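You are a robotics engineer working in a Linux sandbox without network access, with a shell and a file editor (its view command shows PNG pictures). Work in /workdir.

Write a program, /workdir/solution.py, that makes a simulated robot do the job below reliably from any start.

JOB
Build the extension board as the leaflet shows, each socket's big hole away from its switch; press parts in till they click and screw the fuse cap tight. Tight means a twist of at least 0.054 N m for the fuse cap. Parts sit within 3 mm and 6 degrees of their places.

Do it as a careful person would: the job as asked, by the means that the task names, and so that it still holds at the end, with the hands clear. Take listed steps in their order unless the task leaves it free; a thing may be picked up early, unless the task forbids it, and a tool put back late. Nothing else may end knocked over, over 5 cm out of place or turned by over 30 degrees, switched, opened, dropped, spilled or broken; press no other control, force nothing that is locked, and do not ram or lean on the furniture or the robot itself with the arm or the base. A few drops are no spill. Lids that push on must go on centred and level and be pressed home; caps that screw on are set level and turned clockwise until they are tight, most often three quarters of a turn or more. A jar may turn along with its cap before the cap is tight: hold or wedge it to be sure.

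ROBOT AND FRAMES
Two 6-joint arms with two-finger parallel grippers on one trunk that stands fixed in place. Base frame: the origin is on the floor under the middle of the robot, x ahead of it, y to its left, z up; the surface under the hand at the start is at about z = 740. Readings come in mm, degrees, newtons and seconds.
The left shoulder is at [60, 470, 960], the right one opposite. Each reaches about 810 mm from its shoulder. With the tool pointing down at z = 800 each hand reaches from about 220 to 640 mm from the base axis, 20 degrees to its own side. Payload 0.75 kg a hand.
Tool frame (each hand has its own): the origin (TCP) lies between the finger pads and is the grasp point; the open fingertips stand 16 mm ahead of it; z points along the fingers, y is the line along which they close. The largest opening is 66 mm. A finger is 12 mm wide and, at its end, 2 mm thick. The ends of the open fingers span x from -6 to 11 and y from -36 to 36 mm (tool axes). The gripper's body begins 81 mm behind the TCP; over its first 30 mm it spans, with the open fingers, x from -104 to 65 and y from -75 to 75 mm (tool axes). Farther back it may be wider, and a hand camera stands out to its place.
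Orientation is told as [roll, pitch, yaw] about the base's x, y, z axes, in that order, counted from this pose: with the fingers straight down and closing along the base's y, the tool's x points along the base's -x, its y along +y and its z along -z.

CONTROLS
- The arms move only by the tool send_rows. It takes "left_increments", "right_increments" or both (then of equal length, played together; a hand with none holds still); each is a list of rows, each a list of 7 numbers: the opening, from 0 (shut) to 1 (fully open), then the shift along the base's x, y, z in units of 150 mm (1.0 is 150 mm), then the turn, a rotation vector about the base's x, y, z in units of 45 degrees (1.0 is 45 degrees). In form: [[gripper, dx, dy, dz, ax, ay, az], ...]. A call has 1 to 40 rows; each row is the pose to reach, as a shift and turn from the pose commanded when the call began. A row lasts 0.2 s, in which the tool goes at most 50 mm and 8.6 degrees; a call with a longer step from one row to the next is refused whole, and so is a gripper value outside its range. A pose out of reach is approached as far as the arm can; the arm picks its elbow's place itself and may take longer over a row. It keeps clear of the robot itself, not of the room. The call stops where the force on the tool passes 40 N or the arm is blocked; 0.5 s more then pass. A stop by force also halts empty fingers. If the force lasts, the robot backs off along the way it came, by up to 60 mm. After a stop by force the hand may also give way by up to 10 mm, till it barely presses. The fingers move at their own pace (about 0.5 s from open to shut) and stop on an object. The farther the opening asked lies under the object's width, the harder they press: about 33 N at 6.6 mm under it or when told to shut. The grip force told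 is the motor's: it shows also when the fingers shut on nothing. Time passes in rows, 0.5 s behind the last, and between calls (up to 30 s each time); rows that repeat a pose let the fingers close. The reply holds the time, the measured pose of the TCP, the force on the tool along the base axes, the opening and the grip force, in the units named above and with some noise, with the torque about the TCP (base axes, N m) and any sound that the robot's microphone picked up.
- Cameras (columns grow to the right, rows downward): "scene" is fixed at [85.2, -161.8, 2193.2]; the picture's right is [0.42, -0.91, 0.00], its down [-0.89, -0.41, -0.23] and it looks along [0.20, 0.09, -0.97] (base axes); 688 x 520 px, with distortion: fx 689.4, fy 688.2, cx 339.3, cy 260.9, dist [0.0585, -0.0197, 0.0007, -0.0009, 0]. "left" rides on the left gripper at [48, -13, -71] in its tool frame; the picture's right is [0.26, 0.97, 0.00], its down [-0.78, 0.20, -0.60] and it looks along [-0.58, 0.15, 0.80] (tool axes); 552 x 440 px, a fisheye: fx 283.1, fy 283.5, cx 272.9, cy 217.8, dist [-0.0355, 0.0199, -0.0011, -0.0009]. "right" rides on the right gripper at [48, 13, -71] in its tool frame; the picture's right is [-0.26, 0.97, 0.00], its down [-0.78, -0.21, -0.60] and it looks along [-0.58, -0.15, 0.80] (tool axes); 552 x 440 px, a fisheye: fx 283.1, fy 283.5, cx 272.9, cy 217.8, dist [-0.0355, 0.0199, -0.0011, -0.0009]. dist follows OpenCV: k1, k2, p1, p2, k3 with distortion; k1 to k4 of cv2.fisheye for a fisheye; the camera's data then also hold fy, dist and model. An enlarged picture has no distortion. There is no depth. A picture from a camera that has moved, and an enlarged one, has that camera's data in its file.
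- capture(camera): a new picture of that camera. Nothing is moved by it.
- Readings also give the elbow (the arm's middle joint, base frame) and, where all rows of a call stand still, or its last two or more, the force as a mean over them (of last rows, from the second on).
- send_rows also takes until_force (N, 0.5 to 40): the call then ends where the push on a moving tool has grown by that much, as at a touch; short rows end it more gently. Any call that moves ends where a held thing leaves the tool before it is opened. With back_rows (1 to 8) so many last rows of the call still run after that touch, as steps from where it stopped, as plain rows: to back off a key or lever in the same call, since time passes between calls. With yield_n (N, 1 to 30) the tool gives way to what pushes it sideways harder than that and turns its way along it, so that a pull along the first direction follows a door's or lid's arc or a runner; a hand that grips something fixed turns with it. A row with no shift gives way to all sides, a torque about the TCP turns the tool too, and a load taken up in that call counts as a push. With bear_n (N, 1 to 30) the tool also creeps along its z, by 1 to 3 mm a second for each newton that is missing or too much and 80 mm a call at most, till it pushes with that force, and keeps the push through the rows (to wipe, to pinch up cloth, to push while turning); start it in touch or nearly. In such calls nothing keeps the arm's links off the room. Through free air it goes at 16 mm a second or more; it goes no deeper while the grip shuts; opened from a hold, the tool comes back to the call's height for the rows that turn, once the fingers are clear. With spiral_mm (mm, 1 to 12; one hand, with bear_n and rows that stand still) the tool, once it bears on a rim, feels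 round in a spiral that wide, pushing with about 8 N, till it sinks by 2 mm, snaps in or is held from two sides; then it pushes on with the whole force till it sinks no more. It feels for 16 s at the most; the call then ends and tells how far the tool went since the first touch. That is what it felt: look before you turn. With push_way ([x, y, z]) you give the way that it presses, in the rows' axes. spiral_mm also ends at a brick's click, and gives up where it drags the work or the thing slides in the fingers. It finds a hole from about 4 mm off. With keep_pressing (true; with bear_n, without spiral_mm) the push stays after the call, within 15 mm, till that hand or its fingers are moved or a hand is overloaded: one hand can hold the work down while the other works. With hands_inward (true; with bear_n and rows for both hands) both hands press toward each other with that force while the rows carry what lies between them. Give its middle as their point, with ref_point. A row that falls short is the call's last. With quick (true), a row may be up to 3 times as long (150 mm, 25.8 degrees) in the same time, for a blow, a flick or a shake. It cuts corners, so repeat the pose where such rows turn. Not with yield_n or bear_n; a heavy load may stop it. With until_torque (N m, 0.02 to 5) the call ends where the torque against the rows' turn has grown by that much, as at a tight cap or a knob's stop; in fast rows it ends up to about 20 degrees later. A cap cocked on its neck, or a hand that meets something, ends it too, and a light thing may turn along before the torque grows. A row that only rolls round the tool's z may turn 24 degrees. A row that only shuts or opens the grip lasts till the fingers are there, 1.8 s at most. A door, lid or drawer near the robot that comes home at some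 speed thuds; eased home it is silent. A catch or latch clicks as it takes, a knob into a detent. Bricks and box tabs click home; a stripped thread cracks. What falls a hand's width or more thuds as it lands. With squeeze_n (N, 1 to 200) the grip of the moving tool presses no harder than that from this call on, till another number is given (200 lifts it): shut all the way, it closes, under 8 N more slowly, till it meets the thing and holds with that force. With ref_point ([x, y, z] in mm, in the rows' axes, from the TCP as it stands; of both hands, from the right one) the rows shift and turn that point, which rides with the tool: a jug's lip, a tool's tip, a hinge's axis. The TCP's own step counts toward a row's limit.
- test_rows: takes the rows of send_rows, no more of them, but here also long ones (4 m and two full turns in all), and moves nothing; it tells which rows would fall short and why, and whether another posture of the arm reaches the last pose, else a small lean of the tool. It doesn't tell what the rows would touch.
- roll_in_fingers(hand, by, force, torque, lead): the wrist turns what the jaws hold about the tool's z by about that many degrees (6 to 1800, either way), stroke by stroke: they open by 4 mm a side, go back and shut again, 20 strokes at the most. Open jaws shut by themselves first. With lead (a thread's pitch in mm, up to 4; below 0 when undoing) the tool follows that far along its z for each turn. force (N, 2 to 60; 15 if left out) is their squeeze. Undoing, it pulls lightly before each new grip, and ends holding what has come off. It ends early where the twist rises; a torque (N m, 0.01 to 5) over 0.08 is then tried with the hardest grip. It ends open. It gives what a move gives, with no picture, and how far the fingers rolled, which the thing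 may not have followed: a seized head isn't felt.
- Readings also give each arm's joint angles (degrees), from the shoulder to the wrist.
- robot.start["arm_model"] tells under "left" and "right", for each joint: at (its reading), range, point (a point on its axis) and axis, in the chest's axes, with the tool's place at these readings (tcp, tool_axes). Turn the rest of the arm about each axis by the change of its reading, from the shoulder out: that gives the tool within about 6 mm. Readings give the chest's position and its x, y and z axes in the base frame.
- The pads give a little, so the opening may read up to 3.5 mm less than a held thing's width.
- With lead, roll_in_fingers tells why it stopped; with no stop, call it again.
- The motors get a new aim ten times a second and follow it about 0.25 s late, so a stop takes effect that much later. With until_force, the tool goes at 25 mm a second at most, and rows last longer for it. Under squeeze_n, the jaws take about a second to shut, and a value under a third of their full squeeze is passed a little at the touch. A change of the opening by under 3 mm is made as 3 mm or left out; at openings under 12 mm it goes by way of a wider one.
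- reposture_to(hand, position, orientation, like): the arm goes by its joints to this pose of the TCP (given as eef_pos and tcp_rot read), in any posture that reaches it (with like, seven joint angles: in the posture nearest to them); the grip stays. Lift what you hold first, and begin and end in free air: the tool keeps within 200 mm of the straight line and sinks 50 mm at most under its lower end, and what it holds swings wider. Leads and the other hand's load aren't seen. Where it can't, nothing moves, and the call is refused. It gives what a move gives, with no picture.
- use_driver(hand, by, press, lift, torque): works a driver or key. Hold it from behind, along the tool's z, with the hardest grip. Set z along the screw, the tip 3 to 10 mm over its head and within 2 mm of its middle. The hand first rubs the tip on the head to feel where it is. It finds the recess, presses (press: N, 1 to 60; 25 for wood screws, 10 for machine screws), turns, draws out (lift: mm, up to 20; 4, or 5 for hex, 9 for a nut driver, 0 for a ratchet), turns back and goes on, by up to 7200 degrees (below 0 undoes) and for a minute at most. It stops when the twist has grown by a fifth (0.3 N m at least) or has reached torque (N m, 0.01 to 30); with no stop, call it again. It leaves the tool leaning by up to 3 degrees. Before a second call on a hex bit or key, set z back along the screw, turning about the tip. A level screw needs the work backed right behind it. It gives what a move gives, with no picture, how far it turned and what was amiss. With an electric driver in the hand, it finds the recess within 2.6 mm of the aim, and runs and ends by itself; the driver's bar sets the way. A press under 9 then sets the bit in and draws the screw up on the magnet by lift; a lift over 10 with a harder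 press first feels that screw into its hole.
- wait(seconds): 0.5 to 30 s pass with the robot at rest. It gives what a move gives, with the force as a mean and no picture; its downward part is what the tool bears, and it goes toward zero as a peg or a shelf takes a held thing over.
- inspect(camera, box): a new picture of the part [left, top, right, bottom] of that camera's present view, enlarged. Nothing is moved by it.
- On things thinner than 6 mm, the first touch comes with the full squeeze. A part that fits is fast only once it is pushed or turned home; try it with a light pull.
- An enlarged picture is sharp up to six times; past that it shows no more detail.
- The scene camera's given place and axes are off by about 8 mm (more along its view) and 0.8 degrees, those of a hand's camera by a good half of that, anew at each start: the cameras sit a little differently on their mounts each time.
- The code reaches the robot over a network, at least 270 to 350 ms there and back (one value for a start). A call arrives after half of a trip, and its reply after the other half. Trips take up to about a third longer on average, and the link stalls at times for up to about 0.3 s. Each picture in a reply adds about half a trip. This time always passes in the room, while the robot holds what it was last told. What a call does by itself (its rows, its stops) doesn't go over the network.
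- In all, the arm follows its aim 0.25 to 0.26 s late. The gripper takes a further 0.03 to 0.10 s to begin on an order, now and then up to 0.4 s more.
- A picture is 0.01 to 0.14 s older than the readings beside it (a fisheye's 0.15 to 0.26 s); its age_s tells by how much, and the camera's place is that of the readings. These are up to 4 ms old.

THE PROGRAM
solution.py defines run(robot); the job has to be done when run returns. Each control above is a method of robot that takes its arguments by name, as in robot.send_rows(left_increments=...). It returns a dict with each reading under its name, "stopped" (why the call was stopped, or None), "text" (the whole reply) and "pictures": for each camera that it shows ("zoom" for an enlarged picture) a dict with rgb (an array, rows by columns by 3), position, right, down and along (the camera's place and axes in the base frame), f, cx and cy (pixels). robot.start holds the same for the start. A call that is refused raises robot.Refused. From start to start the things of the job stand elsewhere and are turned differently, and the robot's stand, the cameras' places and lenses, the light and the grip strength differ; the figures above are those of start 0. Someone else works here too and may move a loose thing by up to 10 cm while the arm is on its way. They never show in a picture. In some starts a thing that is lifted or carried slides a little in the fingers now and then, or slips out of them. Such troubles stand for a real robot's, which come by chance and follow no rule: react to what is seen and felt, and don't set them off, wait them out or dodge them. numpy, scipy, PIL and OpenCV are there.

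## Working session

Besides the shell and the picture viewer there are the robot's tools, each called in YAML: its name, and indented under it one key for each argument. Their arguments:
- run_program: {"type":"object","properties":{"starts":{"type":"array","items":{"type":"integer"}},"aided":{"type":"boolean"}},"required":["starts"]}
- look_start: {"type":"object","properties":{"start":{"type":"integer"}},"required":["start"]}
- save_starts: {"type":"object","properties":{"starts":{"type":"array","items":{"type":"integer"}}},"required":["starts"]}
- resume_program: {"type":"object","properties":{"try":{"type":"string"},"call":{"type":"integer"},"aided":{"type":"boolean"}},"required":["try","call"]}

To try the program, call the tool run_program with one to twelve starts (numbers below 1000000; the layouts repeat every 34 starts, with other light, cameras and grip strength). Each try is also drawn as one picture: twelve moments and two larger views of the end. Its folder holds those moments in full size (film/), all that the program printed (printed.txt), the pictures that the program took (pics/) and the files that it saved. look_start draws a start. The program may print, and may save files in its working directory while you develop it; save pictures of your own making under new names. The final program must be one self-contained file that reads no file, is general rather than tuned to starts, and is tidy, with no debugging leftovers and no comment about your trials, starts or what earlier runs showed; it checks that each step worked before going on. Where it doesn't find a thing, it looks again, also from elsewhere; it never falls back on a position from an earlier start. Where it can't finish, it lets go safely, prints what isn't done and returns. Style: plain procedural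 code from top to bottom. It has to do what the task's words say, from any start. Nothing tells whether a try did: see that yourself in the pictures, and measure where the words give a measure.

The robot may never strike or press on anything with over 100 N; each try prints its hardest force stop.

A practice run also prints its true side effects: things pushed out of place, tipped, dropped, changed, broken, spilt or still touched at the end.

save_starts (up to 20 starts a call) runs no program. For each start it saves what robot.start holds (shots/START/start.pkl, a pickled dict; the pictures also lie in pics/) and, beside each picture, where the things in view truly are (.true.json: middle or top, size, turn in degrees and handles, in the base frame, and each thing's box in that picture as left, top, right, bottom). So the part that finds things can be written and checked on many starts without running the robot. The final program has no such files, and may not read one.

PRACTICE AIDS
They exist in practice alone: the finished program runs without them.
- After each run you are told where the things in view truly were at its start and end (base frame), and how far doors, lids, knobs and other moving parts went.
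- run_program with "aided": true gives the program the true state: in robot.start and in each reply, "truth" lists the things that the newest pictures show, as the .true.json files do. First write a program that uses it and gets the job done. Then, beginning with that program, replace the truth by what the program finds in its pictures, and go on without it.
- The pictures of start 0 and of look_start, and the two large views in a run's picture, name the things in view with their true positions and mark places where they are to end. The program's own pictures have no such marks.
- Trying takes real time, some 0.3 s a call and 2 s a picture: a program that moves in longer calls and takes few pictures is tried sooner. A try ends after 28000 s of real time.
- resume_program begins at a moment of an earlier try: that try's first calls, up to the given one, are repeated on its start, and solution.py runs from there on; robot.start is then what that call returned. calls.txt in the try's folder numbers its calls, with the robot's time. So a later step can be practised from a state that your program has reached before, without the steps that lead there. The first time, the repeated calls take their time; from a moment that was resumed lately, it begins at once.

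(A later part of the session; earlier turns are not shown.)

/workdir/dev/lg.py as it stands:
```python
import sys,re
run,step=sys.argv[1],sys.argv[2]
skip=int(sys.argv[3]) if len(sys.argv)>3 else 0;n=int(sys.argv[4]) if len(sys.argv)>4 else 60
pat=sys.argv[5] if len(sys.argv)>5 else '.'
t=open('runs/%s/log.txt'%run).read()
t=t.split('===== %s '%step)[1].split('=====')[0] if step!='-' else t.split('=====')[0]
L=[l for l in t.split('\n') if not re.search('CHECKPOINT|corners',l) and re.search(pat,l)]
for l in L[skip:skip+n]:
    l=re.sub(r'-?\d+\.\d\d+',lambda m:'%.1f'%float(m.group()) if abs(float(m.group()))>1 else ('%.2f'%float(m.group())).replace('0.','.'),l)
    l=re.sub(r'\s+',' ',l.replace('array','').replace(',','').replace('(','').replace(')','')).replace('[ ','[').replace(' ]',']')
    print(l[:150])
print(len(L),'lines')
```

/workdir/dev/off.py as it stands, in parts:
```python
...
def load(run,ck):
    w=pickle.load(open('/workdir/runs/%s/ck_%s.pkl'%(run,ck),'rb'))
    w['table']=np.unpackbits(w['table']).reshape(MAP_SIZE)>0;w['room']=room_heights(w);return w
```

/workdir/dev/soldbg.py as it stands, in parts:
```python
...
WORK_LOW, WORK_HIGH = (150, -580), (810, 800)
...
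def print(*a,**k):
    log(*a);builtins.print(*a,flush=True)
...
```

View /workdir/runs/082_start110/film.png

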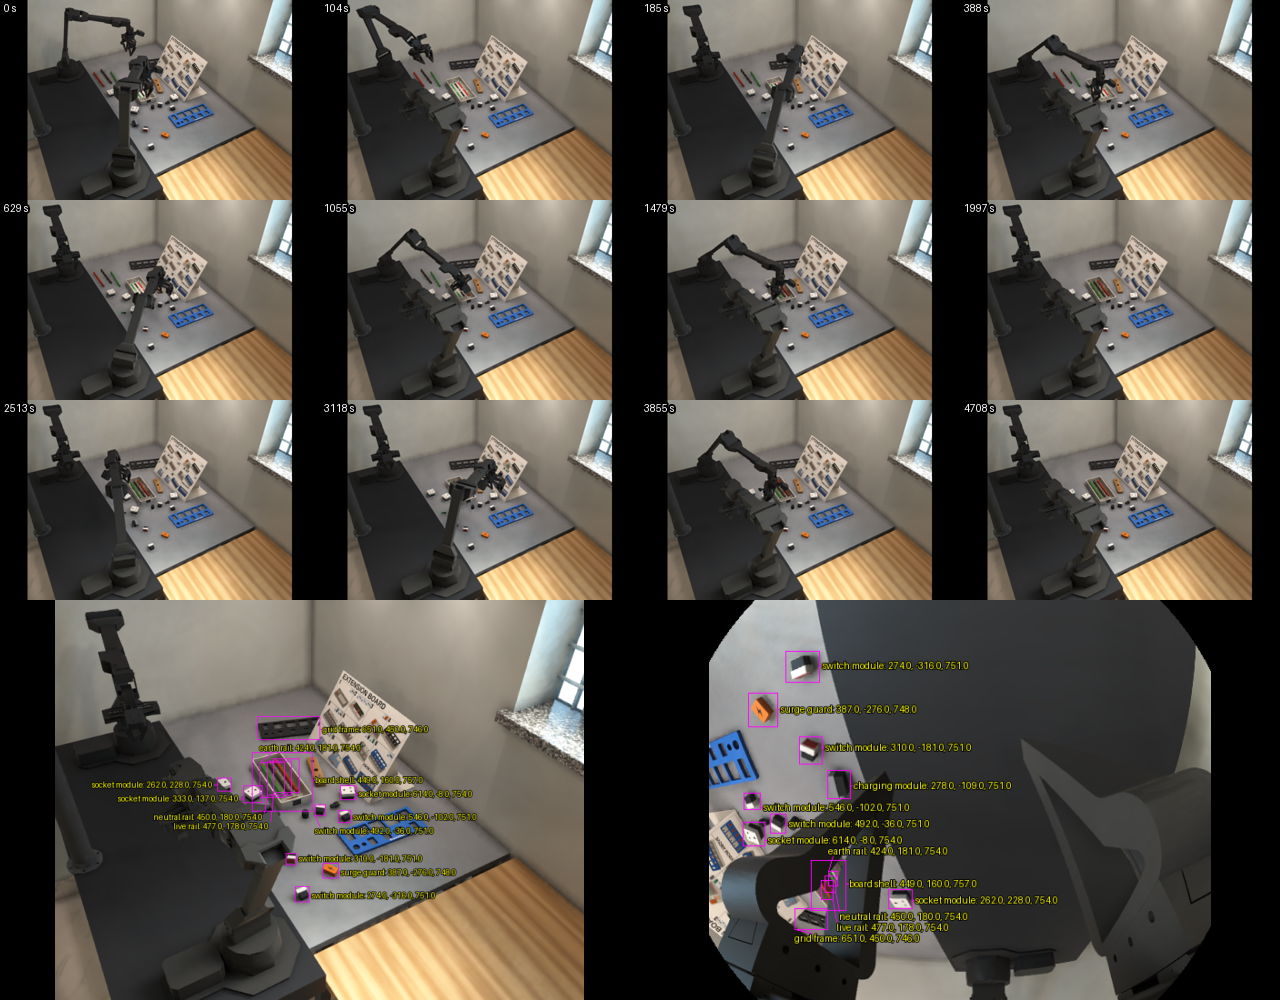

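```bash
cd /workdir; cat src/45_finding.py src/70_surveying.py
```

```text
# ---------------------------------------------------------------- finding things on the table

COUNTS = {kind: 4 if kind in ("socket", "switch") else 1 for kind in MODELS}
LEAFLET_WIDTH = 430
STANDING = ("loose", "seated")
ROUND = ("holder", "lamp", "fuse", "cap")
PLATES = ("frame", "cover")
LONG = (*RAIL_PLACES, *PLATES)
# How each kind can rest: (tilt, turn about its own axis before the tilt), the usual way first.
RESTS = {kind: [(0, 0)] for kind in MODELS} | {kind: [(0, 0), (100.3, 90), (180, 0)] for kind in RAIL_PLACES} | {
    "switch": [(82.9, 0), (0, 0), (81.1, 90), (180, 0)],
    "charger": [(82.9, 0), (0, 0), (81.1, 90), (180, 0)],
    "socket": [(0, 0), (180, 0), (76, 0), (76, 180), (81.1, 90), (81.1, -90)],
    "surge guard": [(0, 0), (90, 0), (90, 90)],
    "holder": [(90, 0), (0, 0)],
    "lamp": [(90, 0), (0, 0), (180, 0)],
    "fuse": [(90, 0)],
    "cap": [(0, 0), (90, 0), (180, 0)]}


def bounds(kind):
    points = MODELS[kind]["points"]
    return points.min(0), points.max(0)


def middle(kind):
    return np.mean(bounds(kind), 0)


def body_points(kind, spacing):
    """Points all through the box that holds a part."""
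    lines = (np.linspace(a, b, int((b - a) / spacing) + 2) for a, b in zip(*bounds(kind)))
    return np.array(list(itertools.product(*lines)))


def resting(kind, rest):
    """The pose of a part that rests on z = 0, with its middle over the origin."""
    R = ry(rest[0]) @ rz(rest[1])
    lowest = 0 if kind == "frame" else (MODELS[kind]["points"] @ R[2]).min()
    return pose(R, (*-(R @ middle(kind))[:2], -lowest))


def centre_of(thing):
    return apply(thing["pose"], middle(thing["kind"]))


def tint(rgb):
    """How colours differ from the bare table's, in brightness and in hue."""
    return (np.sqrt(rgb / COLOURS["table"]) - 1).astype(np.float32) @ OPPONENT


def sharpened(contrast):
    """Weakens what has soft edges, as shadows have."""
    return contrast - 0.7 * cv2.GaussianBlur(contrast, (0, 0), 3, borderType=cv2.BORDER_CONSTANT)


def table_spot(view, pixel):
    eye = view["pose"][:3, 3]
    return eye[:2] - (pixel - view["centre"])[..., ::-1] * (eye[2] - TABLE) / view["f"]


def table_top(view):
    """The corners of the rectangle that holds the largest plain stretch in a top view."""
    plain = np.uint8((np.linalg.norm(view["contrast"], axis=2) < 0.1) & view["covered"])
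    labels = cv2.connectedComponents(cv2.erode(plain, np.ones((9, 9))))[1]
    largest = np.uint8(labels == np.bincount(labels[labels > 0]).argmax())
    return level(table_spot(view, cv2.boxPoints(cv2.minAreaRect(cv2.findNonZero(largest)))), TABLE)


def add_contrast(view, top=None):
    """Takes the light and the table's own colour out of a top view, and marks the table's top in it."""
    size = view["rgb"].shape[1::-1]
    small = cv2.resize(view["smooth"], None, fx=1 / 6, fy=1 / 6, interpolation=cv2.INTER_AREA) + 1
    covered = cv2.resize(view["covered"] * 1.0, small.shape[1::-1], interpolation=cv2.INTER_AREA) > 0.99
    table = np.median(small[covered], 0) if covered.any() else COLOURS["table"]
    covered &= np.linalg.norm(tint(small / table * COLOURS["table"])[..., 1:], axis=2) < 0.1
    for tolerance in (0.3, 0.15, 0.1, 0.07):
        bare = (covered & (np.linalg.norm(tint(small / table * COLOURS["table"]), axis=2) < tolerance))[..., None]
        table = ((cv2.GaussianBlur(small * bare, (0, 0), 8) + 1e-3 * table)
                 / (cv2.GaussianBlur(np.float32(bare), (0, 0), 8)[..., None] + 1e-3))
    view["contrast"] = tint(view["smooth"] / cv2.resize(table, size) * COLOURS["table"]) * view["covered"][..., None]
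    view["top"] = table_top(view) if top is None else top
    outline = np.rint(project(view, view["top"])[0]).astype(np.int32)
    view["on table"] = cv2.fillConvexPoly(np.zeros(size[::-1], np.uint8), outline, 1)
    return view


def template(view, model, T, border):
    """A part's expected contrast, the pixels that count (it and a border), and their window."""
    pixels = project(view, apply(T, model["points"]))[0]
    window = (*(pixels.min(0) - border - 1).astype(int), *(pixels.max(0) + border + 2).astype(int))
    _, faces, colours, _, _ = draw(view, [(model, T)], window)
    mask = cv2.dilate(np.float32(faces > 0), cv2.getStructuringElement(cv2.MORPH_ELLIPSE, (2 * border + 1,) * 2))
    return cv2.GaussianBlur(tint(colours)[faces], (0, 0), 0.8) * mask[..., None], mask, window


def crop(image, window):
    x0, y0, x1, y1 = window
    return cv2.warpAffine(image, np.float32([[1, 0, -x0], [0, 1, -y0]]), (int(x1 - x0), int(y1 - y0)),
                          flags=cv2.INTER_NEAREST)


def likeness(view, model, T):
    """1 where the view shows just this part in this pose, 0 where it shows bare table."""
    expected, mask, window = template(view, model, T, 3)
    seen = crop(view["contrast"], window) * mask[..., None]
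    expected *= np.maximum(crop(np.float32(view["covered"]), window), 0.5)[..., None]
    return 2 * np.sum(seen * expected) / (np.sum(seen ** 2) + np.sum(expected ** 2))


def candidates(view, model, rest, yaws):
    """Poses at which templates of a part in this resting pose match the view, the best first."""
    size = np.ptp(model["points"], axis=0)
    scale = 4 if size[1] > 100 else 3 if size[0] > 100 else 2
    contrast = sharpened(cv2.resize(view["contrast"], None, fx=1 / scale, fy=1 / scale, interpolation=cv2.INTER_AREA))
    coarse = {"f": view["f"] / scale, "centre": (view["centre"] + 0.5) / scale - 0.5, "pose": view["pose"]}
    energy = (contrast ** 2).sum(2)
    allowed = cv2.resize(view["on table"], energy.shape[::-1], interpolation=cv2.INTER_NEAREST)
    cell = int(coarse["f"] * min(8 / size[2], 0.5))
    found = []
    for v in range(0, energy.shape[0], cell):
        for u in range(0, energy.shape[1], cell):
            shape = np.array(energy[v:v + cell, u:u + cell].shape[::-1])
            if (energy * allowed)[max(v - 8, 0):v + cell + 8, max(u - 8, 0):u + cell + 8].max() < 0.05:
                continue
            spot = table_spot(coarse, (u, v) + shape // 2)
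            scores = []
            for yaw in yaws:
                expected, mask, window = template(coarse, model, at(*spot, TABLE, yaw) @ rest, 2)
                expected = sharpened(expected) * mask[..., None]
                window = window + np.r_[-(shape // 2), shape - 1 - shape // 2]
                cross = cv2.matchTemplate(crop(contrast, window), expected, cv2.TM_CCORR)
                power = cv2.matchTemplate(crop(energy, window), mask, cv2.TM_CCORR)
                scores.append(2 * cross / (power + np.sum(expected ** 2)))
            best = np.max(scores, 0) * allowed[v:v + cell, u:u + cell]
            for row, column in np.argwhere((best > 0.3) & (best == cv2.dilate(best, np.ones((9, 9))))):
                spot = table_spot(coarse, np.array([u + column, v + row]))
                yaw = yaws[np.argmax([score[row, column] for score in scores])]
                found.append((best[row, column], at(*spot, TABLE, yaw) @ rest))
    return [T for _, T in sorted(found, key=lambda match: -match[0])]


def lookalikes(kind, T):
    """This pose and those that look much like it."""
    if kind == "socket":
        return list(T @ pose(rz(np.arange(0, 360, 45))))
    if kind == "block":
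        return list(T @ pose(rz([0, 180])))
    if kind in ("charger", "switch") and abs(T[2, 2]) < 0.7:
        pivot = pose(p=apply(T, (0, 0, 8 if kind == "charger" else 22)))
        return [T, pivot @ pose(rz(180)) @ inv(pivot) @ T]
    return [T]


def matches(view, kind, model, rest, count):
    """The best few places of a part in a view, fitted to the edges there: (merit, pose) for each."""
    size = np.ptp(model["points"], axis=0)
    yaws = np.arange(0, 180 if kind in (*RAIL_PLACES, "surge guard") and rest[0] % 180 == 0 else 360,
                     360 if kind in ROUND and rest[0] % 180 == 0 else 15 if size[0] < 100 else 3 if size[1] < 20 else 6)
    tried = []
    for T in candidates(view, model, resting(kind, rest), yaws):
        if len(tried) < count and all(norm((T - other)[:3, 3]) > size[0] / 5 + 4 for other in tried):
            tried.append(T)
    fits = [refine(view, model, T, T, spread((5, 5, 2), (1, 1, 8)), reaches=(6, 3, 2))
            for rough in tried for T in lookalikes(kind, rough)]
    if size[0] > 100:
        fits += [locate(view, model, T, spread((3, 3, 1), (0.6, 0.6, 2)), reaches=(3, 2)) for T in tried]
    return [((likeness(view, model, fit["pose"]) + fit["score"]) / 2, fit["pose"]) for fit in fits if fit]


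def settled(kind, T, eye):
    """The nearest pose in which a part rests on the table, along the line of sight."""
    rest = min((resting(kind, rest) for rest in RESTS[kind]), key=lambda rest: rest_error(kind, rest, T))
    centre, height = apply(T, middle(kind)), TABLE + apply(rest, middle(kind))[2]
    centre = eye + (centre - eye) * (height - eye[2]) / (centre[2] - eye[2])
    if kind in ROUND:
        yaw = heading(T[:3, 2]) if abs(rest[2, 2]) < 0.5 else 0
    else:
        yaw = heading((T[:3, :3] @ rest[:3, :3].T)[:, 0])
    return at(*centre[:2], TABLE, yaw) @ rest


def rest_error(kind, rest, T):
    return abs(rest[2, 2] - T[2, 2]) if kind in ROUND else norm(rest[2, :3] - T[2, :3])


def cover_up(view, outline):
    """Blanks what is explained already, so that no other part is found in it."""
    hull = cv2.convexHull(np.rint(outline).astype(np.int32))
    cv2.fillConvexPoly(view["contrast"], hull, (0, 0, 0))
    cv2.polylines(view["contrast"], [hull], True, (0, 0, 0), 3)


def silhouette(view, thing):
    return project(view, apply(thing["pose"], MODELS[thing["kind"]]["points"]))[0]


def find_leaflet(view):
    """The middle of the leaflet's foot, with x pointing behind it: the nearest long edge with light behind."""
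    light = cv2.blur(view["contrast"][..., 0], (5, 1))
    edge = np.float32(np.roll(light, 2, 0) - np.roll(light, -2, 0) > 0.06)
    lines = []
    for yaw in np.arange(-20, 20, 0.5):
        x, y = np.mgrid[540:820, -500:800]
        spots = apply(at(0, 0, TABLE, yaw), np.stack([x, y, 0 * x], -1))
        cover = cv2.blur(cv2.remap(edge, project(view, spots)[0].astype(np.float32), None, cv2.INTER_NEAREST),
                         (LEAFLET_WIDTH, 1), borderType=cv2.BORDER_CONSTANT)
        lines += [(cover[k].max(), at(0, 0, TABLE, yaw) @ at(x[k, 0], y[0, cover[k].argmax()], 0))
                  for k in np.argsort(-cover.max(1))[:12]]
    best = max(cover for cover, _ in lines)
    if best < 0.5:
        raise Setback("the leaflet isn't to be seen")
    return min((foot for cover, foot in lines if cover > 0.92 * best), key=lambda foot: foot[0, 3])


def fence_off(world, view):
    """Nothing is looked for at the robot's stand or the wall, nor on or behind the leaflet, which shows all parts."""
    side = LEAFLET_WIDTH / 2 + 6
    leaflet = apply(world["leaflet"], [(x, y, z) for x, z in ((0, 0), (400, 0), (70, 140)) for y in (-side, side)])
    wall = box_corners((0, world["wall"] - 25, TABLE), (1000, world["wall"] + 500, TABLE))
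    for outline in (leaflet, wall, box_corners((0, -700, TABLE), (195, 900, TABLE))):
        cv2.fillConvexPoly(view["on table"], cv2.convexHull(np.rint(project(view, outline)[0]).astype(np.int32)), 0)


def find_things(view, wanted, rests=1):
    """Finds up to so many of each kind, in so many ways of resting. Large kinds could hide small ones."""
    found = []
    for kinds in (["shell"], ["cover", "frame", "block"], [*RAIL_PLACES, "socket"],
                  ["surge guard", "switch", "holder", "charger", "lamp", "cap"], ["fuse"]):
        ranked = [(merit, T, kind, likeness(view, MODELS[kind], T))
                  for kind in kinds if wanted.get(kind) for rest in RESTS[kind][:rests]
                  for merit, T in matches(view, kind, MODELS[kind], rest, wanted[kind] + 11 + 60 // len(wanted) ** 2)]
        for merit, T, kind, whole in sorted(ranked, key=lambda match: -match[0]):
            lacking = sum(thing["kind"] == kind for thing in found) < wanted[kind]
            if lacking and merit > (0.55 if kind == "shell" else 0.6) and likeness(view, MODELS[kind], T) > whole - 0.1:
                found.append({"kind": kind, "pose": settled(kind, T, view["pose"][:3, 3]), "state": "loose",
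                              "doubted": merit < 0.8, "merit": merit})
                cover_up(view, silhouette(view, found[-1]))
    return found


# ---------------------------------------------------------------- the map of the table
# A thing is loose, held, seated in the board, dropped, or gone from where the map had it.

WALL = 530
SEARCH_SPOTS = [(x, y, TABLE) for x in (310, 530) for y in (-340, -120, 100, 320, 520)]


def board_model(world, but=None):
    """The board as it is built so far. What lies under the frame is too dim to be of use."""
    seated = [thing for thing in world["things"] if thing["state"] == "seated" and thing is not but]
    faces = FACES["shell"]
    if any(thing["kind"] == "frame" for thing in seated):
        faces = SHELL_WALL + patch(rectangle(260, 104), 20, "shade")
        seated = [thing for thing in seated if thing["place"][2, 3] > 20]
    return solid(faces + [face for thing in seated for face in placed(FACES[thing["kind"]], thing["place"])])


def move_board(world, T):
    world["board"]["pose"] = T
    for thing in world["things"]:
        if thing["state"] == "seated":
            thing["pose"] = T @ thing["place"]


def things_of(world, kind, states=("loose",)):
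    return [thing for thing in world["things"] if thing["kind"] == kind and thing["state"] in states]


def missing(world):
    """How many of each kind the map lacks. The fuse is looked for only once it has left its block."""
    counts = {**COUNTS, "fuse": min(len(things_of(world, "fuse", ("dropped", "gone"))), 1)}
    counts = {kind: count - len(things_of(world, kind, (*STANDING, "held"))) for kind, count in counts.items()}
    return {kind: count for kind, count in counts.items() if count > 0}


def scene_view(world):
    return add_contrast(top_view(scene_tiles(world), WORK_LOW, WORK_HIGH), world.get("top"))


def survey(world, view):
    """Makes the first map."""
    world["things"] = find_things(view, {"shell": 1, "cover": 1, "frame": 1, "block": 1})
    if not things_of(world, "shell"):
        raise Setback("the board's shell isn't to be seen")
    world["board"], world["leaflet"], world["top"] = world["things"][0], find_leaflet(view), view["top"]
    world["home"], world["wall"] = world["board"]["pose"], world["board"]["pose"][1, 3] + WALL
    fence_off(world, view)
    world["things"] += find_things(view, missing(world))
    points = np.vstack([surroundings(thing["kind"], thing["pose"], 0)[:, :2] for thing in world["things"]])
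    outline = cv2.convexHull(np.rint(points - MAP_LOW)[:, ::-1].astype(np.int32))
    world["table"] = cv2.fillConvexPoly(np.zeros(MAP_SIZE, np.uint8), outline, 1) > 0
    world["room"] = room_heights(world)


def find_board(world, view):
    """Finds the board anew, wherever it has got to."""
    model, T = board_model(world), world["board"]["pose"]
    fit = locate(view, model, T, spread((3, 3, 0.5), (0.2, 0.2, 1.5)), reaches=(3, 2))
    if not fit or fit["score"] < 0.55:
        merit, T = max(matches(view, "shell", model, (0, 0), 3), key=lambda match: match[0], default=(0, T))
        trace("board anew", merit, twist_to(world["board"]["pose"], T))
        if merit > 0.55:
            move_board(world, settled("shell", T, view["pose"][:3, 3]))


def is_there(world, thing):
    """True if a close look from above shows the thing. The map then has it as it is seen."""
    outline = surroundings(thing["kind"], thing["pose"], 0)
    arm = bring_camera(world, outline, 160 + np.ptp(outline, axis=0).max() / 3)
    seen = arm and look_at(world, arm, thing)
    if seen is not None:
        thing.update(pose=seen, doubted=False, proven=thing["state"] == "gone", state="loose")
    return seen is not None


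def add_from(world, view):
    """Looks for what the map lacks in a view."""
    fence_off(world, view)
    for thing in world["things"]:
        if thing["state"] in STANDING:
            cover_up(view, silhouette(view, thing))
    for _ in range(4):
        found = find_things(view, missing(world), None)
        if not found:
            return
        trace("found", missing(world), [(t["kind"], t["pose"][:2, 3].round(), round(t["merit"], 2)) for t in found], picture=view)
        world["things"] += [thing for thing in found if is_there(world, thing)]


def look_down(world, spot):
    """Looks for what the map lacks on the table round a spot, with a hand's camera."""
    spot = np.array(spot, float)
    arm = bring_camera(world, spot + frame_points(-110, 110, -110, 110, 0, 40), 300)
    if arm is None:
        return
    picture = hand_picture(world, arm, frame_points(*(spot[[0, 0, 1, 1]] + (-180, 180, -180, 180)), TABLE, 40))
    hidden = draw(picture, [fingers(arm)], (0, 0, *picture["rgb"].shape[1::-1]))[1] > 0
    picture["rgb"] = picture["rgb"] * ~hidden[..., None]
    view = top_view([picture], spot[:2] - 180, spot[:2] + 180)
    view["covered"] &= cv2.erode(view["rgb"].max(2), np.ones((7, 7))) > 0
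    add_from(world, add_contrast(view, world["top"]))


def ground(world, thing):
    """The heights of all else on the table that a part could lie on."""
    return relief({**world, "room": TABLE}, [thing])[0]


def laid_on(heights, kind, T):
    """The pose in which a part comes to lie on a map of heights if it sinks from T and tilts a little."""
    centre = pose(p=apply(T, middle(kind)))
    points = apply(T, body_points(kind, 7))
    ground = heights[tuple(np.clip(points[:, :2] - MAP_LOW, 0, MAP_SIZE - 1).astype(int).T)]
    rise_of_points = np.c_[np.ones(len(points)), points[:, :2] - centre[:2, 3]]
    height, slope_x, slope_y = linprog((1, 0, 0), -rise_of_points, points[:, 2] - ground,
                                       bounds=[(None, None), (-0.3, 0.3), (-0.3, 0.3)]).x
    return centre @ pose(rot(np.array([slope_y, -slope_x, 0]) / DEG), UP * height) @ inv(centre) @ T


def borne(heights, kind, fits):
    """The fits in which a part neither sinks into this map of heights nor floats above it."""
    fits = list(filter(None, fits))
    poses = np.reshape([fit["pose"] for fit in fits], (-1, 4, 4))
    sunk = clearances([cv2.erode(heights, np.ones((11, 11)))], poses, MODELS[kind]["points"])[0] < -5
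    floating = clearances([heights], poses, body_points(kind, 4))[0] > 8
    return list(itertools.compress(fits, ~sunk & ~floating))


def oddness(kind, T):
    """How far a pose is from all the ways in which a part rests by itself."""
    return min(rest_error(kind, resting(kind, rest), same) for rest in RESTS[kind] for same in equivalents(kind, T))


def search_round(world, thing):
    """Looks closely for a part that has fallen, in the ways in which it could lie on or against others."""
    kind, spot = thing["kind"], np.r_[centre_of(thing)[:2], TABLE]
    model, reach = MODELS[kind], 60 + np.ptp(surroundings(kind, thing["pose"], 0)[:, :2], axis=0).max() / 2
    region = spot + frame_points(-reach, reach, -reach, reach, 30, 30)
    arm = bring_camera(world, region, 130 + reach)
    if arm is None:
        return
    picture, heights = hand_picture(world, arm, region), ground(world, thing)
    others, swing = [fingers(arm), *neighbours(world, thing, 400)], (3, 3, 5) if kind in LONG else (10, 10, 18)

    def fitted(guess):
        covariance = about(guess, apply(guess, middle(kind)), (10, 10, 5), swing)
        return locate(picture, model, guess, covariance, [fingers(arm)], good=0)

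    yaws = range(-24, 25, 12) if kind in PLATES else range(0, 180, 15) if kind in LONG else range(0, 360, 45)
    guesses = [at(*spot + (x, y, 0), heading(thing["pose"][:3, 0]) + yaw) @ resting(kind, rest)
               for rest in RESTS[kind][:3] for yaw in yaws for x, y in itertools.product(range(-60, 61, 24), repeat=2)]
    fits = [fitted(thing["pose"])] + [fitted(laid_on(heights, kind, guess)) for guess in guesses]
    fits = sifted(picture, model, [fit for fit in fits if fit and fit["score"] > 0.4], others)
    fits += sifted(picture, model, [fitted(laid_on(heights, kind, fit["pose"])) for fit in fits[:30]], others)
    fits = sorted(borne(heights, kind, fits),
                  key=lambda fit: oddness(kind, fit["pose"]) / 4 - fit["merit"] * min(len(fit["matched"]) / 300, 1))
    trace("round", kind, [round(fit["score"], 2) for fit in fits[:8]], picture=picture, fits=fits[:1])
    for fit in fits[:2]:
        found = {"kind": kind, "pose": fit["pose"], "state": "loose", "propped": True}
        if is_there(world, found):
            return world["things"].append(found)


def remap(world):
    """Brings the map up to date: with the scene camera, then with the hands' cameras."""
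    park(world)
    view = scene_view(world)
    find_board(world, view)
    world["things"] = [thing for thing in world["things"] if thing["state"] != "loose" or not thing.get("block")]
    for thing in world["things"]:
        if thing["state"] == "gone" or thing["state"] == "loose" and thing is not world["board"] and (
                thing["doubted"] or likeness(view, MODELS[thing["kind"]], thing["pose"]) < 0.6):
            if not is_there(world, thing):
                thing["state"] = "gone"
    for fuse in things_of(world, "fuse", ("dropped", "gone")):
        if "tried" in fuse:
            look_into_holder(world, fuse)
    add_from(world, view)
    for thing in [thing for thing in world["things"] if thing["state"] in ("dropped", "gone")]:
        if thing["kind"] in missing(world):
            look_down(world, (*centre_of(thing)[:2], TABLE))
        if thing["kind"] in missing(world) and (thing["state"] == "dropped" or thing.get("propped")):
            search_round(world, thing)
    for spot in SEARCH_SPOTS:
        if missing(world):
            look_down(world, spot)
    for kind in missing(world).keys() - {"fuse"}:
        for T in candidates(view, MODELS[kind], resting(kind, RESTS[kind][0]), np.arange(0, 360, 6))[:2]:
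            if kind in missing(world):
                search_round(world, {"kind": kind, "pose": T})
    for thing in [thing for thing in world["things"] if thing["state"] == "gone" and not thing.get("propped")]:
        if thing["kind"] in missing(world):
            search_round(world, thing)
    world["things"] = [thing for thing in world["things"]
                       if thing["state"] in (*STANDING, "held") or thing["kind"] in missing(world).keys() - {"fuse"}]
    if not things_of(world, "fuse", (*STANDING, "held")):
        world["things"] += [{"kind": "fuse", "pose": block["pose"] @ FUSE_IN_BLOCK, "state": "loose", "block": block}
                            for block in things_of(world, "block")]
```

```bash
cd /workdir; for r in runs/082_start*; do echo $r $(stat -c %y $r/log.txt | cut -c12-19) $(ls -l --time-style=full-iso $r/ck_cal.pkl | awk '{print $7}' | cut -c1-8) $(stat -c %y $r/film.png | cut -c12-19); done; python3 dev/lg.py 082_start110 - 60 40 | cut -c1-200; ls runs/082_start110/*.pkl | head -20; cat dev/vutil.py
```

```text
runs/082_start103 05:30:07 05:05:51 00:00:00
runs/082_start104 05:32:51 05:06:37 00:00:00
runs/082_start105 05:35:41 05:07:15 00:00:00
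runs/082_start106 05:40:39 05:06:30 00:00:00
runs/082_start107 05:35:10 05:06:45 00:00:00
runs/082_start108 05:36:45 05:05:11 00:00:00
runs/082_start109 05:42:40 05:05:49 00:00:00
runs/082_start110 07:38:04 05:36:33 00:00:00
runs/082_start111 05:34:02 05:06:55 00:00:00
runs/082_start112 05:33:24 05:06:29 00:00:00
runs/082_start113 05:35:38 05:05:51 00:00:00
runs/082_start114 05:49:29 05:06:39 00:00:00
[145] look charger .26 [9.6 3.4 -.29 .01 .07 -1.4] #58
[149] found {'surge guard': 1 'charger': 1 'switch': 3 'cover': 1} ['charger' [446. 359.] .64] #59
[151] look charger 0.4 [-12.6 -2.7 .77 .05 -.07 .03] #60
[155] round charger [.73 .55 .82 .77 .66 .84 .55 .41] #61
[157] look charger .42 [-30.2 -6.5 -2.3 -16.9 -2.7 178.9] #62
[159] look charger .42 [2.2 -3.4 4.6 -3.9 -7.9 .16] #63
[161] round charger [.78 .65 0.8 .73 0.5 .52 .49 .78] #64
[163] look charger .32 [5.6 1.1 .22 -2.9 .63 .01] #65
[165] look charger .42 [-22.1 .73 -3.8 2.5 13.1 1.2] #66
[167] round surge guard [.38 .33 .31 .25 .25 .21] #67
[169] look surge guard None None #68
[171] look surge guard None None #69
[173] round surge guard [] #70
[175] round switch [.43 .47 .44 .43 .47 .45 .45 .43] #71
[177] look switch 0.2 [-6.3 -.64 0.5 -1.5 -1.8 -1.4] #72
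[179] look switch .24 [-6.5 .19 .59 .57 -1.8 -.97] #73
[181] round switch [.73 .56 .59 .66 .66 .64 .64 .49] #74
[183] look switch None None #75
[185] look switch .23 [-.51 49.5 .89 12.2 -4.4 172.3] #76
[185] plan socket right False 4.6 45 66 [604.9 19.4 739.9] [601.2 53.5 739.9] tilts [40 40] 
[188] look socket 1.0 [.46 7.3 1.1 .69 .24 .38] #77
[191] at grasp [-.36 .53 -.29 .09 0.1 .03] [-7.1 -7.7 3.] 
[192] shut 44.7 45 [.23 1.3 -.41 .08 .11 .12] [-8.5 -8.6 1.8] 
[194] in hand socket [.14 .97 .93] [4.9 .92 3.2 -4.0 .57 1.9] #78
[197] in hand socket [.99 .94 .93] [4.9 .92 3.2 -4.0 .57 1.9] #79
[199] put down [3.9 1.3 15.9 0.7 -1.3 -.02] [-9.4 -6.6 5.3] 
[202] 
87 lines
runs/082_start110/ck_above0.pkl
runs/082_start110/ck_above1.pkl
runs/082_start110/ck_above2.pkl
runs/082_start110/ck_cal.pkl
runs/082_start110/ck_done0.pkl
runs/082_start110/ck_done1.pkl
runs/082_start110/ck_done2.pkl
runs/082_start110/p001.pkl
runs/082_start110/p002.pkl
runs/082_start110/p003.pkl
runs/082_start110/p004.pkl
runs/082_start110/p005.pkl
runs/082_start110/p006.pkl
runs/082_start110/p007.pkl
runs/082_start110/p008.pkl
runs/082_start110/p009.pkl
runs/082_start110/p010.pkl
runs/082_start110/p011.pkl
runs/082_start110/p012.pkl
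runs/082_start110/p013.pkl
import json,sys,pickle,time
from PIL import Image
import os,glob
for f in sorted(glob.glob('/workdir/src/[0-9]*.py')):
    exec(compile(open(f).read(),f,'exec'))
np.set_printoptions(precision=2,suppress=True,linewidth=200)
def mkpic(p):
    rgb=p['rgb']
    return {'rgb':rgb,'f':p['f'],'centre':np.array([p['cx'],p['cy']])-0.5,'smooth':cv2.GaussianBlur(rgb.astype(np.float32),(0,0),1.0),
      'pose':pose(Rotation.from_matrix(np.array([p['right'],p['down'],p['along']]).T).as_matrix(),p['position'])}
def loadpic(f):
    p=json.load(open(f[:-4]+'.json'));p['rgb']=np.array(Image.open(f).convert('RGB'));return mkpic(p)
def overlay(pic,fits,gamma=.7):
    im=(255*(pic['rgb']/255.)**gamma).astype(np.uint8)
    for r in fits:
        if r is None: continue
        px=project(pic,apply(r['pose'],r['edges']['points']))[0]
        for (u,v),m in zip(px,r['matched']):
            cv2.circle(im,(int(round(u)),int(round(v))),1,(0,255,0) if m>.5 else (255,0,255),-1)
    return im
def wire(pic,things,gamma=.7,im=None,col=(255,255,0)):
    if im is None: im=(255*(pic['rgb']/255.)**gamma).astype(np.uint8)
    h,w=im.shape[:2]
    n,f,c,o,s=draw(pic,things,(0,0,w,h));s=s[f]
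    e=np.zeros((h,w),bool);e[:,:-1]|=s[:,1:]!=s[:,:-1];e[:-1]|=s[1:]!=s[:-1]
    im[e]=col;return im
def rectify(pic,T,z,ra,rb,s,grid=10,gamma=.7):
    A,B=np.meshgrid(np.arange(ra[0],ra[1],1/s),np.arange(rb[1],rb[0],-1/s))
    uv=project(pic,apply(T,np.stack([A,B,np.full(A.shape,z)],-1)))[0].astype(np.float32)
    im=cv2.remap(pic['rgb'],uv[...,0],uv[...,1],cv2.INTER_CUBIC)
    im=(255*(im/255.)**gamma).astype(np.uint8)
    if grid:
        ov=im.copy()
        for x in range(int(np.ceil(ra[0]/grid))*grid,ra[1],grid):
            cv2.line(ov,(int((x-ra[0])*s),0),(int((x-ra[0])*s),9999),(0,255,255),1);cv2.putText(im,str(x),(int((x-ra[0])*s),10),0,.3,(255,255,0))
        for y in range(int(np.ceil(rb[0]/grid))*grid,rb[1],grid):
            cv2.line(ov,(0,int((rb[1]-y)*s)),(9999,int((rb[1]-y)*s)),(0,255,255),1);cv2.putText(im,str(y),(0,int((rb[1]-y)*s)),0,.3,(255,255,0))
        im=cv2.addWeighted(im,.75,ov,.25,0)
    return im
def grid(ims,cols,out,scale=1):
    h=max(i.shape[0] for i in ims);w=max(i.shape[1] for i in ims);rows=(len(ims)+cols-1)//cols
    M=np.zeros((h*rows,w*cols,3),np.uint8)
    for j,i in enumerate(ims): M[j//cols*h:j//cols*h+i.shape[0],j%cols*w:j%cols*w+i.shape[1]]=i
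    if scale!=1: M=cv2.resize(M,None,fx=scale,fy=scale,interpolation=cv2.INTER_AREA)
    Image.fromarray(M).save(out)
TUNE={}
def trace(*a,**k): print(*a)
def fake_world(n):
    st=pickle.load(open(f'/workdir/shots/{n%34}/start.pkl','rb'))
    w={'arms':{h:new_arm(st,h) for h in HANDS},'moves':0};take_readings(w,st);return w
def load_world(f):
    w=pickle.load(open(f,'rb'));w['table']=np.unpackbits(w['table']).reshape(MAP_SIZE)>0;w['room']=room_heights(w);return w
def loadp(f):
    d=pickle.load(open(f,'rb'));rgb=cv2.imdecode(d['jpg'],1)
    pic=make_picture(rgb,d['f'],d['centre'],d['pose']);return pic,d
def tagged(run,*pats):
    import re
    out=[]
    for l in open(run+'/log.txt'):
        m=re.search(r'#(\d+)\s*$',l)
        if m and any(re.search(p,l) for p in pats): out.append(run+'/p%03d.pkl'%int(m.group(1)))
    return out
def scene_at(run,call):
    """the first scene view taken after this call"""
    calls=[l.split() for l in open('runs/%s/calls.txt'%run) if l.strip() and l.split()[0].isdigit()]
    ins=[int(c[0]) for c in calls if c[3]=='inspect']
    files=sorted(glob.glob('runs/%s/pics/*_zoom.png'%run),key=lambda f:int(os.path.basename(f).split('_')[0]))
    out=[]
    for c,f in zip(ins[-len(files):],files):
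        if c<call: continue
        j=json.load(open(f[:-4]+'.json'))
        if j['position'][2]>1800: out.append(loadpic(f))
        if len(out)==8: return out
```

View /workdir/runs/082_start110/o025.jpg

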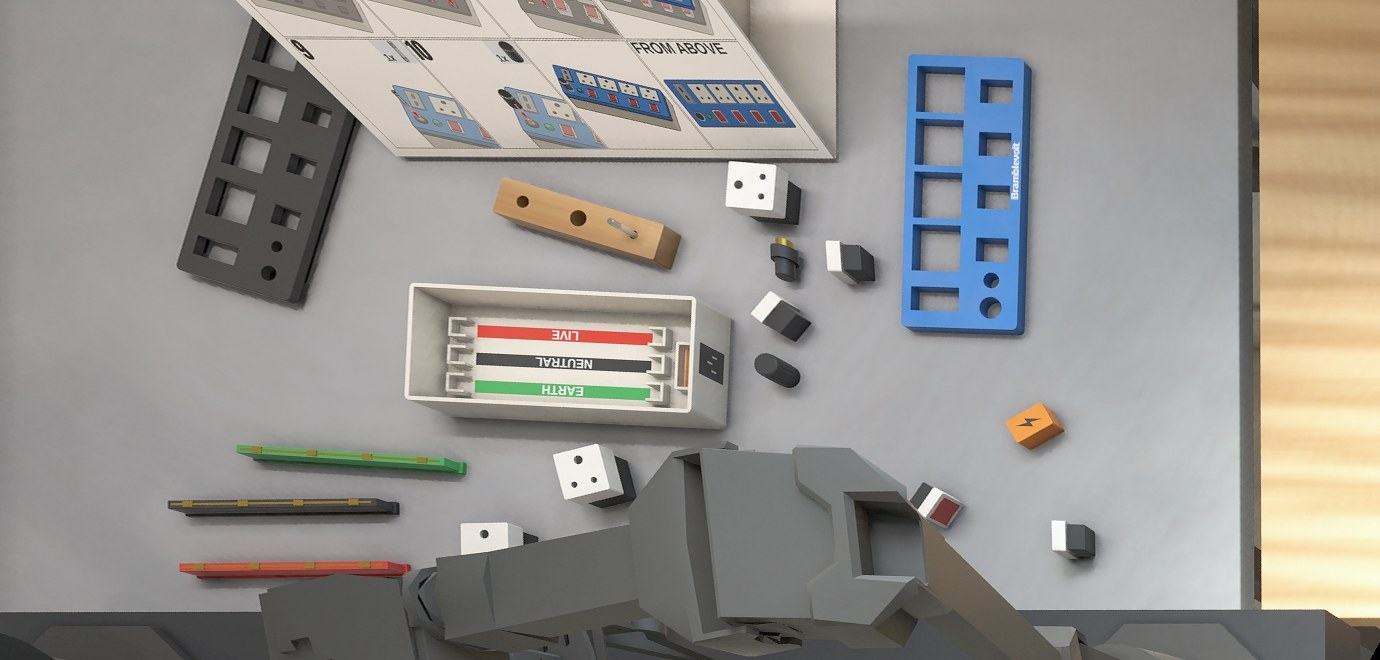

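```bash
cd /workdir; cat > dev/w1.py <<'E'
exec(open('/workdir/dev/vutil.py').read())
import glob
for f in sorted(glob.glob('runs/08[2]_start*/ck_cal.pkl')+glob.glob('runs/079_start*/ck_cal.pkl')+glob.glob('runs/077_start*/ck_cal.pkl')):
    w=pickle.load(open(f,'rb'))
    print(f.split('/')[1], w['top'][:,:2].min(0).round(), w['top'][:,:2].max(0).round(), 'cam', np.round(w['start']['pictures']['scene']['position']), len(w['things']))
print(WORK_LOW,WORK_HIGH)
E
python3 dev/w1.py; cat src/90_main.py; grep -n "def park" -A22 src/55_moving.py; ls runs/*/tiles.pkl | wc -l
```

```text
# ---------------------------------------------------------------- the job

def get_ready(world):
    """Maps the table and calibrates both arms."""
    for postures in (PARKED, ASIDE):
        for hand, arm in world["arms"].items():
            reposture(world, arm, postures[hand])
        try:
            survey(world, scene_view(world))
            break
        except Setback as setback:
            print(f"Looking again: {setback}.")
    else:
        raise Setback("the board and the leaflet aren't to be found")
    trace([(t["kind"], round(t["merit"], 2)) for t in world["things"]])
    for arm in world["arms"].values():
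        if not persist(world, calibrate, arm):
            raise Setback(f"the {arm['hand']} arm can't be calibrated")
    world["room"] = room_heights(world)
    persist(world, remap)
    persist(world, bring_nearer)


def follow_cover(world, place):
    """Only in its place can a cover lie as low as that on the board. It then shows where the board has got to."""
    for cover in things_of(world, "cover"):
        error = twist_to(world["board"]["pose"] @ place, cover["pose"])
        if norm(error[:2]) < 40 and abs(error[2]) < 6.5 and abs(error[5]) < 30:
            move_board(world, nudged(world["board"]["pose"], error * (1, 1, 0, 0, 0, 1)))


def part_in(world, kind, place):
    """The part that is in this place already, be it put in or fallen in; None if there is none."""
    if kind == "cover":
        follow_cover(world, place)
    board = world["board"]["pose"]
    for thing in things_of(world, kind, STANDING):
        if thing["state"] == "seated" and norm((thing["place"] - place)[:3, 3]) < 1:
            return thing
        for T in equivalents(kind, thing["pose"]) if thing["state"] == "loose" else ():
            error = twist_to(board @ place, T)
            if norm(error[:2]) < 2 and error[2] < FEET[kind]["guide"] - 2 and norm(error[3:]) < 9:
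                thing.update(state="seated", place=place, pose=board @ place, height=max(error[2], 0), clicked=False)
                return thing
    return None


def fit_part(world, kind, place):
    """Does one step of the leaflet, going on from wherever an earlier attempt has left it."""
    thing = part_in(world, kind, place)
    if thing is None:
        arm = next((arm for arm in world["arms"].values() if arm["held"]), None)
        if arm is None:
            bring_within_reach(world, kind, raised(world["board"]["pose"] @ place, release_height(kind)))
            move = fetch(world, kind, raised(world["board"]["pose"] @ place, release_height(kind)))
            arm = move["arm"]
            arm["place"] = pose((inv(world["board"]["pose"]) @ move["to"])[:3, :3], place[:3, 3])
        thing = insert(world, arm, arm["place"])
        if kind != "cap" and is_home(world, arm, thing):
            return
    if kind == "cap":
        return screw_tight(world, thing)
    for offset in (22, -30, 74) if kind in LONG else (0, 0):
        if thing["clicked"] or is_home(world, press_with_fingertips(world, thing, offset), thing):
            return
    raise Setback(f"the {kind} doesn't go home")


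def clear_hands(world, keep=()):
    """Lifts the hands off the work and puts down what they hold, but for these kinds."""
    for arm in world["arms"].values():
        if not arm["held"] and arm["grip"] == 0 and arm["opening"] > 3:
            set_grip(world, arm, arm["opening"] + 8)
        if tool_pose(arm)[2, 3] < TABLE + 110:
            rise(world, arm)
        if arm["held"] and arm["held"]["kind"] not in keep:
            put_aside(world, arm)


def withdraw(world):
    clear_hands(world)
    park(world)


def persist(world, step, *arguments):
    """True once the step is done. After a setback, or a fit that breaks down, the map is renewed."""
    for attempt in range(8):
        try:
            if attempt:
                clear_hands(world, keep=["fuse"])
                remap(world)
            step(world, *arguments)
            return True
        except (Setback, ValueError, world["robot"].Refused) as setback:
            print(f"Setback: {setback}.")
    return False


def run(robot):
    robot = Counted(robot)
    world = {"robot": robot, "arms": {hand: new_arm(robot.start, hand) for hand in HANDS}, "moves": 0}
    TRACE["world"] = world
    take_readings(world, robot.start)
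    try:
        get_ready(world)
    except (Setback, robot.Refused) as setback:
        print(f"Nothing is done: {setback}.")
        return
    checkpoint(world, "cal")
    build(world, 0)


def build(world, first):
    for number, (kind, place) in list(enumerate(STEPS))[first:]:
        world["step"] = number
        trace("=====", number, kind)
        if not persist(world, fit_part, kind, place):
            print("Not done:", ", ".join(kind for kind, _ in STEPS[number:]) + ".")
            break
        checkpoint(world, "done%d" % number)
    else:
        print("The extension board is built and its fuse cap is tight.")
    if not persist(world, withdraw):
        print("The hands aren't parked.")
139:def park(world, but=None):
140-    for hand, arm in world["arms"].items():
141-        if arm is not but and not is_parked(arm):
142-            travel(world, arm, PARKED[hand])
143-
144-
145-ATTITUDES = np.array([rz(way) @ ry(tilt) @ rz(roll - way) @ DOWN for tilt in (0, 15, 30, 45, 60)
146-                      for way in range(0, 360 if tilt else 1, 20) for roll in range(0, 360, 20)])
147-
148-
149-def viewpoints(arm, maps, target, distance):
150-    """Joint angles from which the hand's camera sees a point past the fingers, and each one's line of sight."""
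151-    eye = arm["camera"][:3, 3]
152-    sight = (np.array([0, 0, 90]) - eye) / norm((0, 0, 90) - eye)
153-    poses = pose(ATTITUDES, target - ATTITUDES @ (eye + sight * distance))
154-    q = joints_for(arm, poses)
155-    fine = np.flatnonzero((leeway(q) > 4) & (poses[:, 0, 3] - WRIST * poses[:, 0, 2] > 150))
156-    fine = fine[clearances(maps[2:], poses[fine], hand_points(arm))[0] > 25]
157-    return q[fine], ATTITUDES[fine] @ sight
158-
159-
160-def share_in_sight(arm, tools, points):
161-    """For each pose of the tool, the share of these points that neither fingers nor held part hide from its camera."""
130Traceback (most recent call last):
  File "/workdir/dev/w1.py", line 5, in <module>
    print(f.split('/')[1], w['top'][:,:2].min(0).round(), w['top'][:,:2].max(0).round(), 'cam', np.round(w['start']['pictures']['scene']['position']), len(w['things']))
                           ~^^^^^^^
KeyError: 'top'
```

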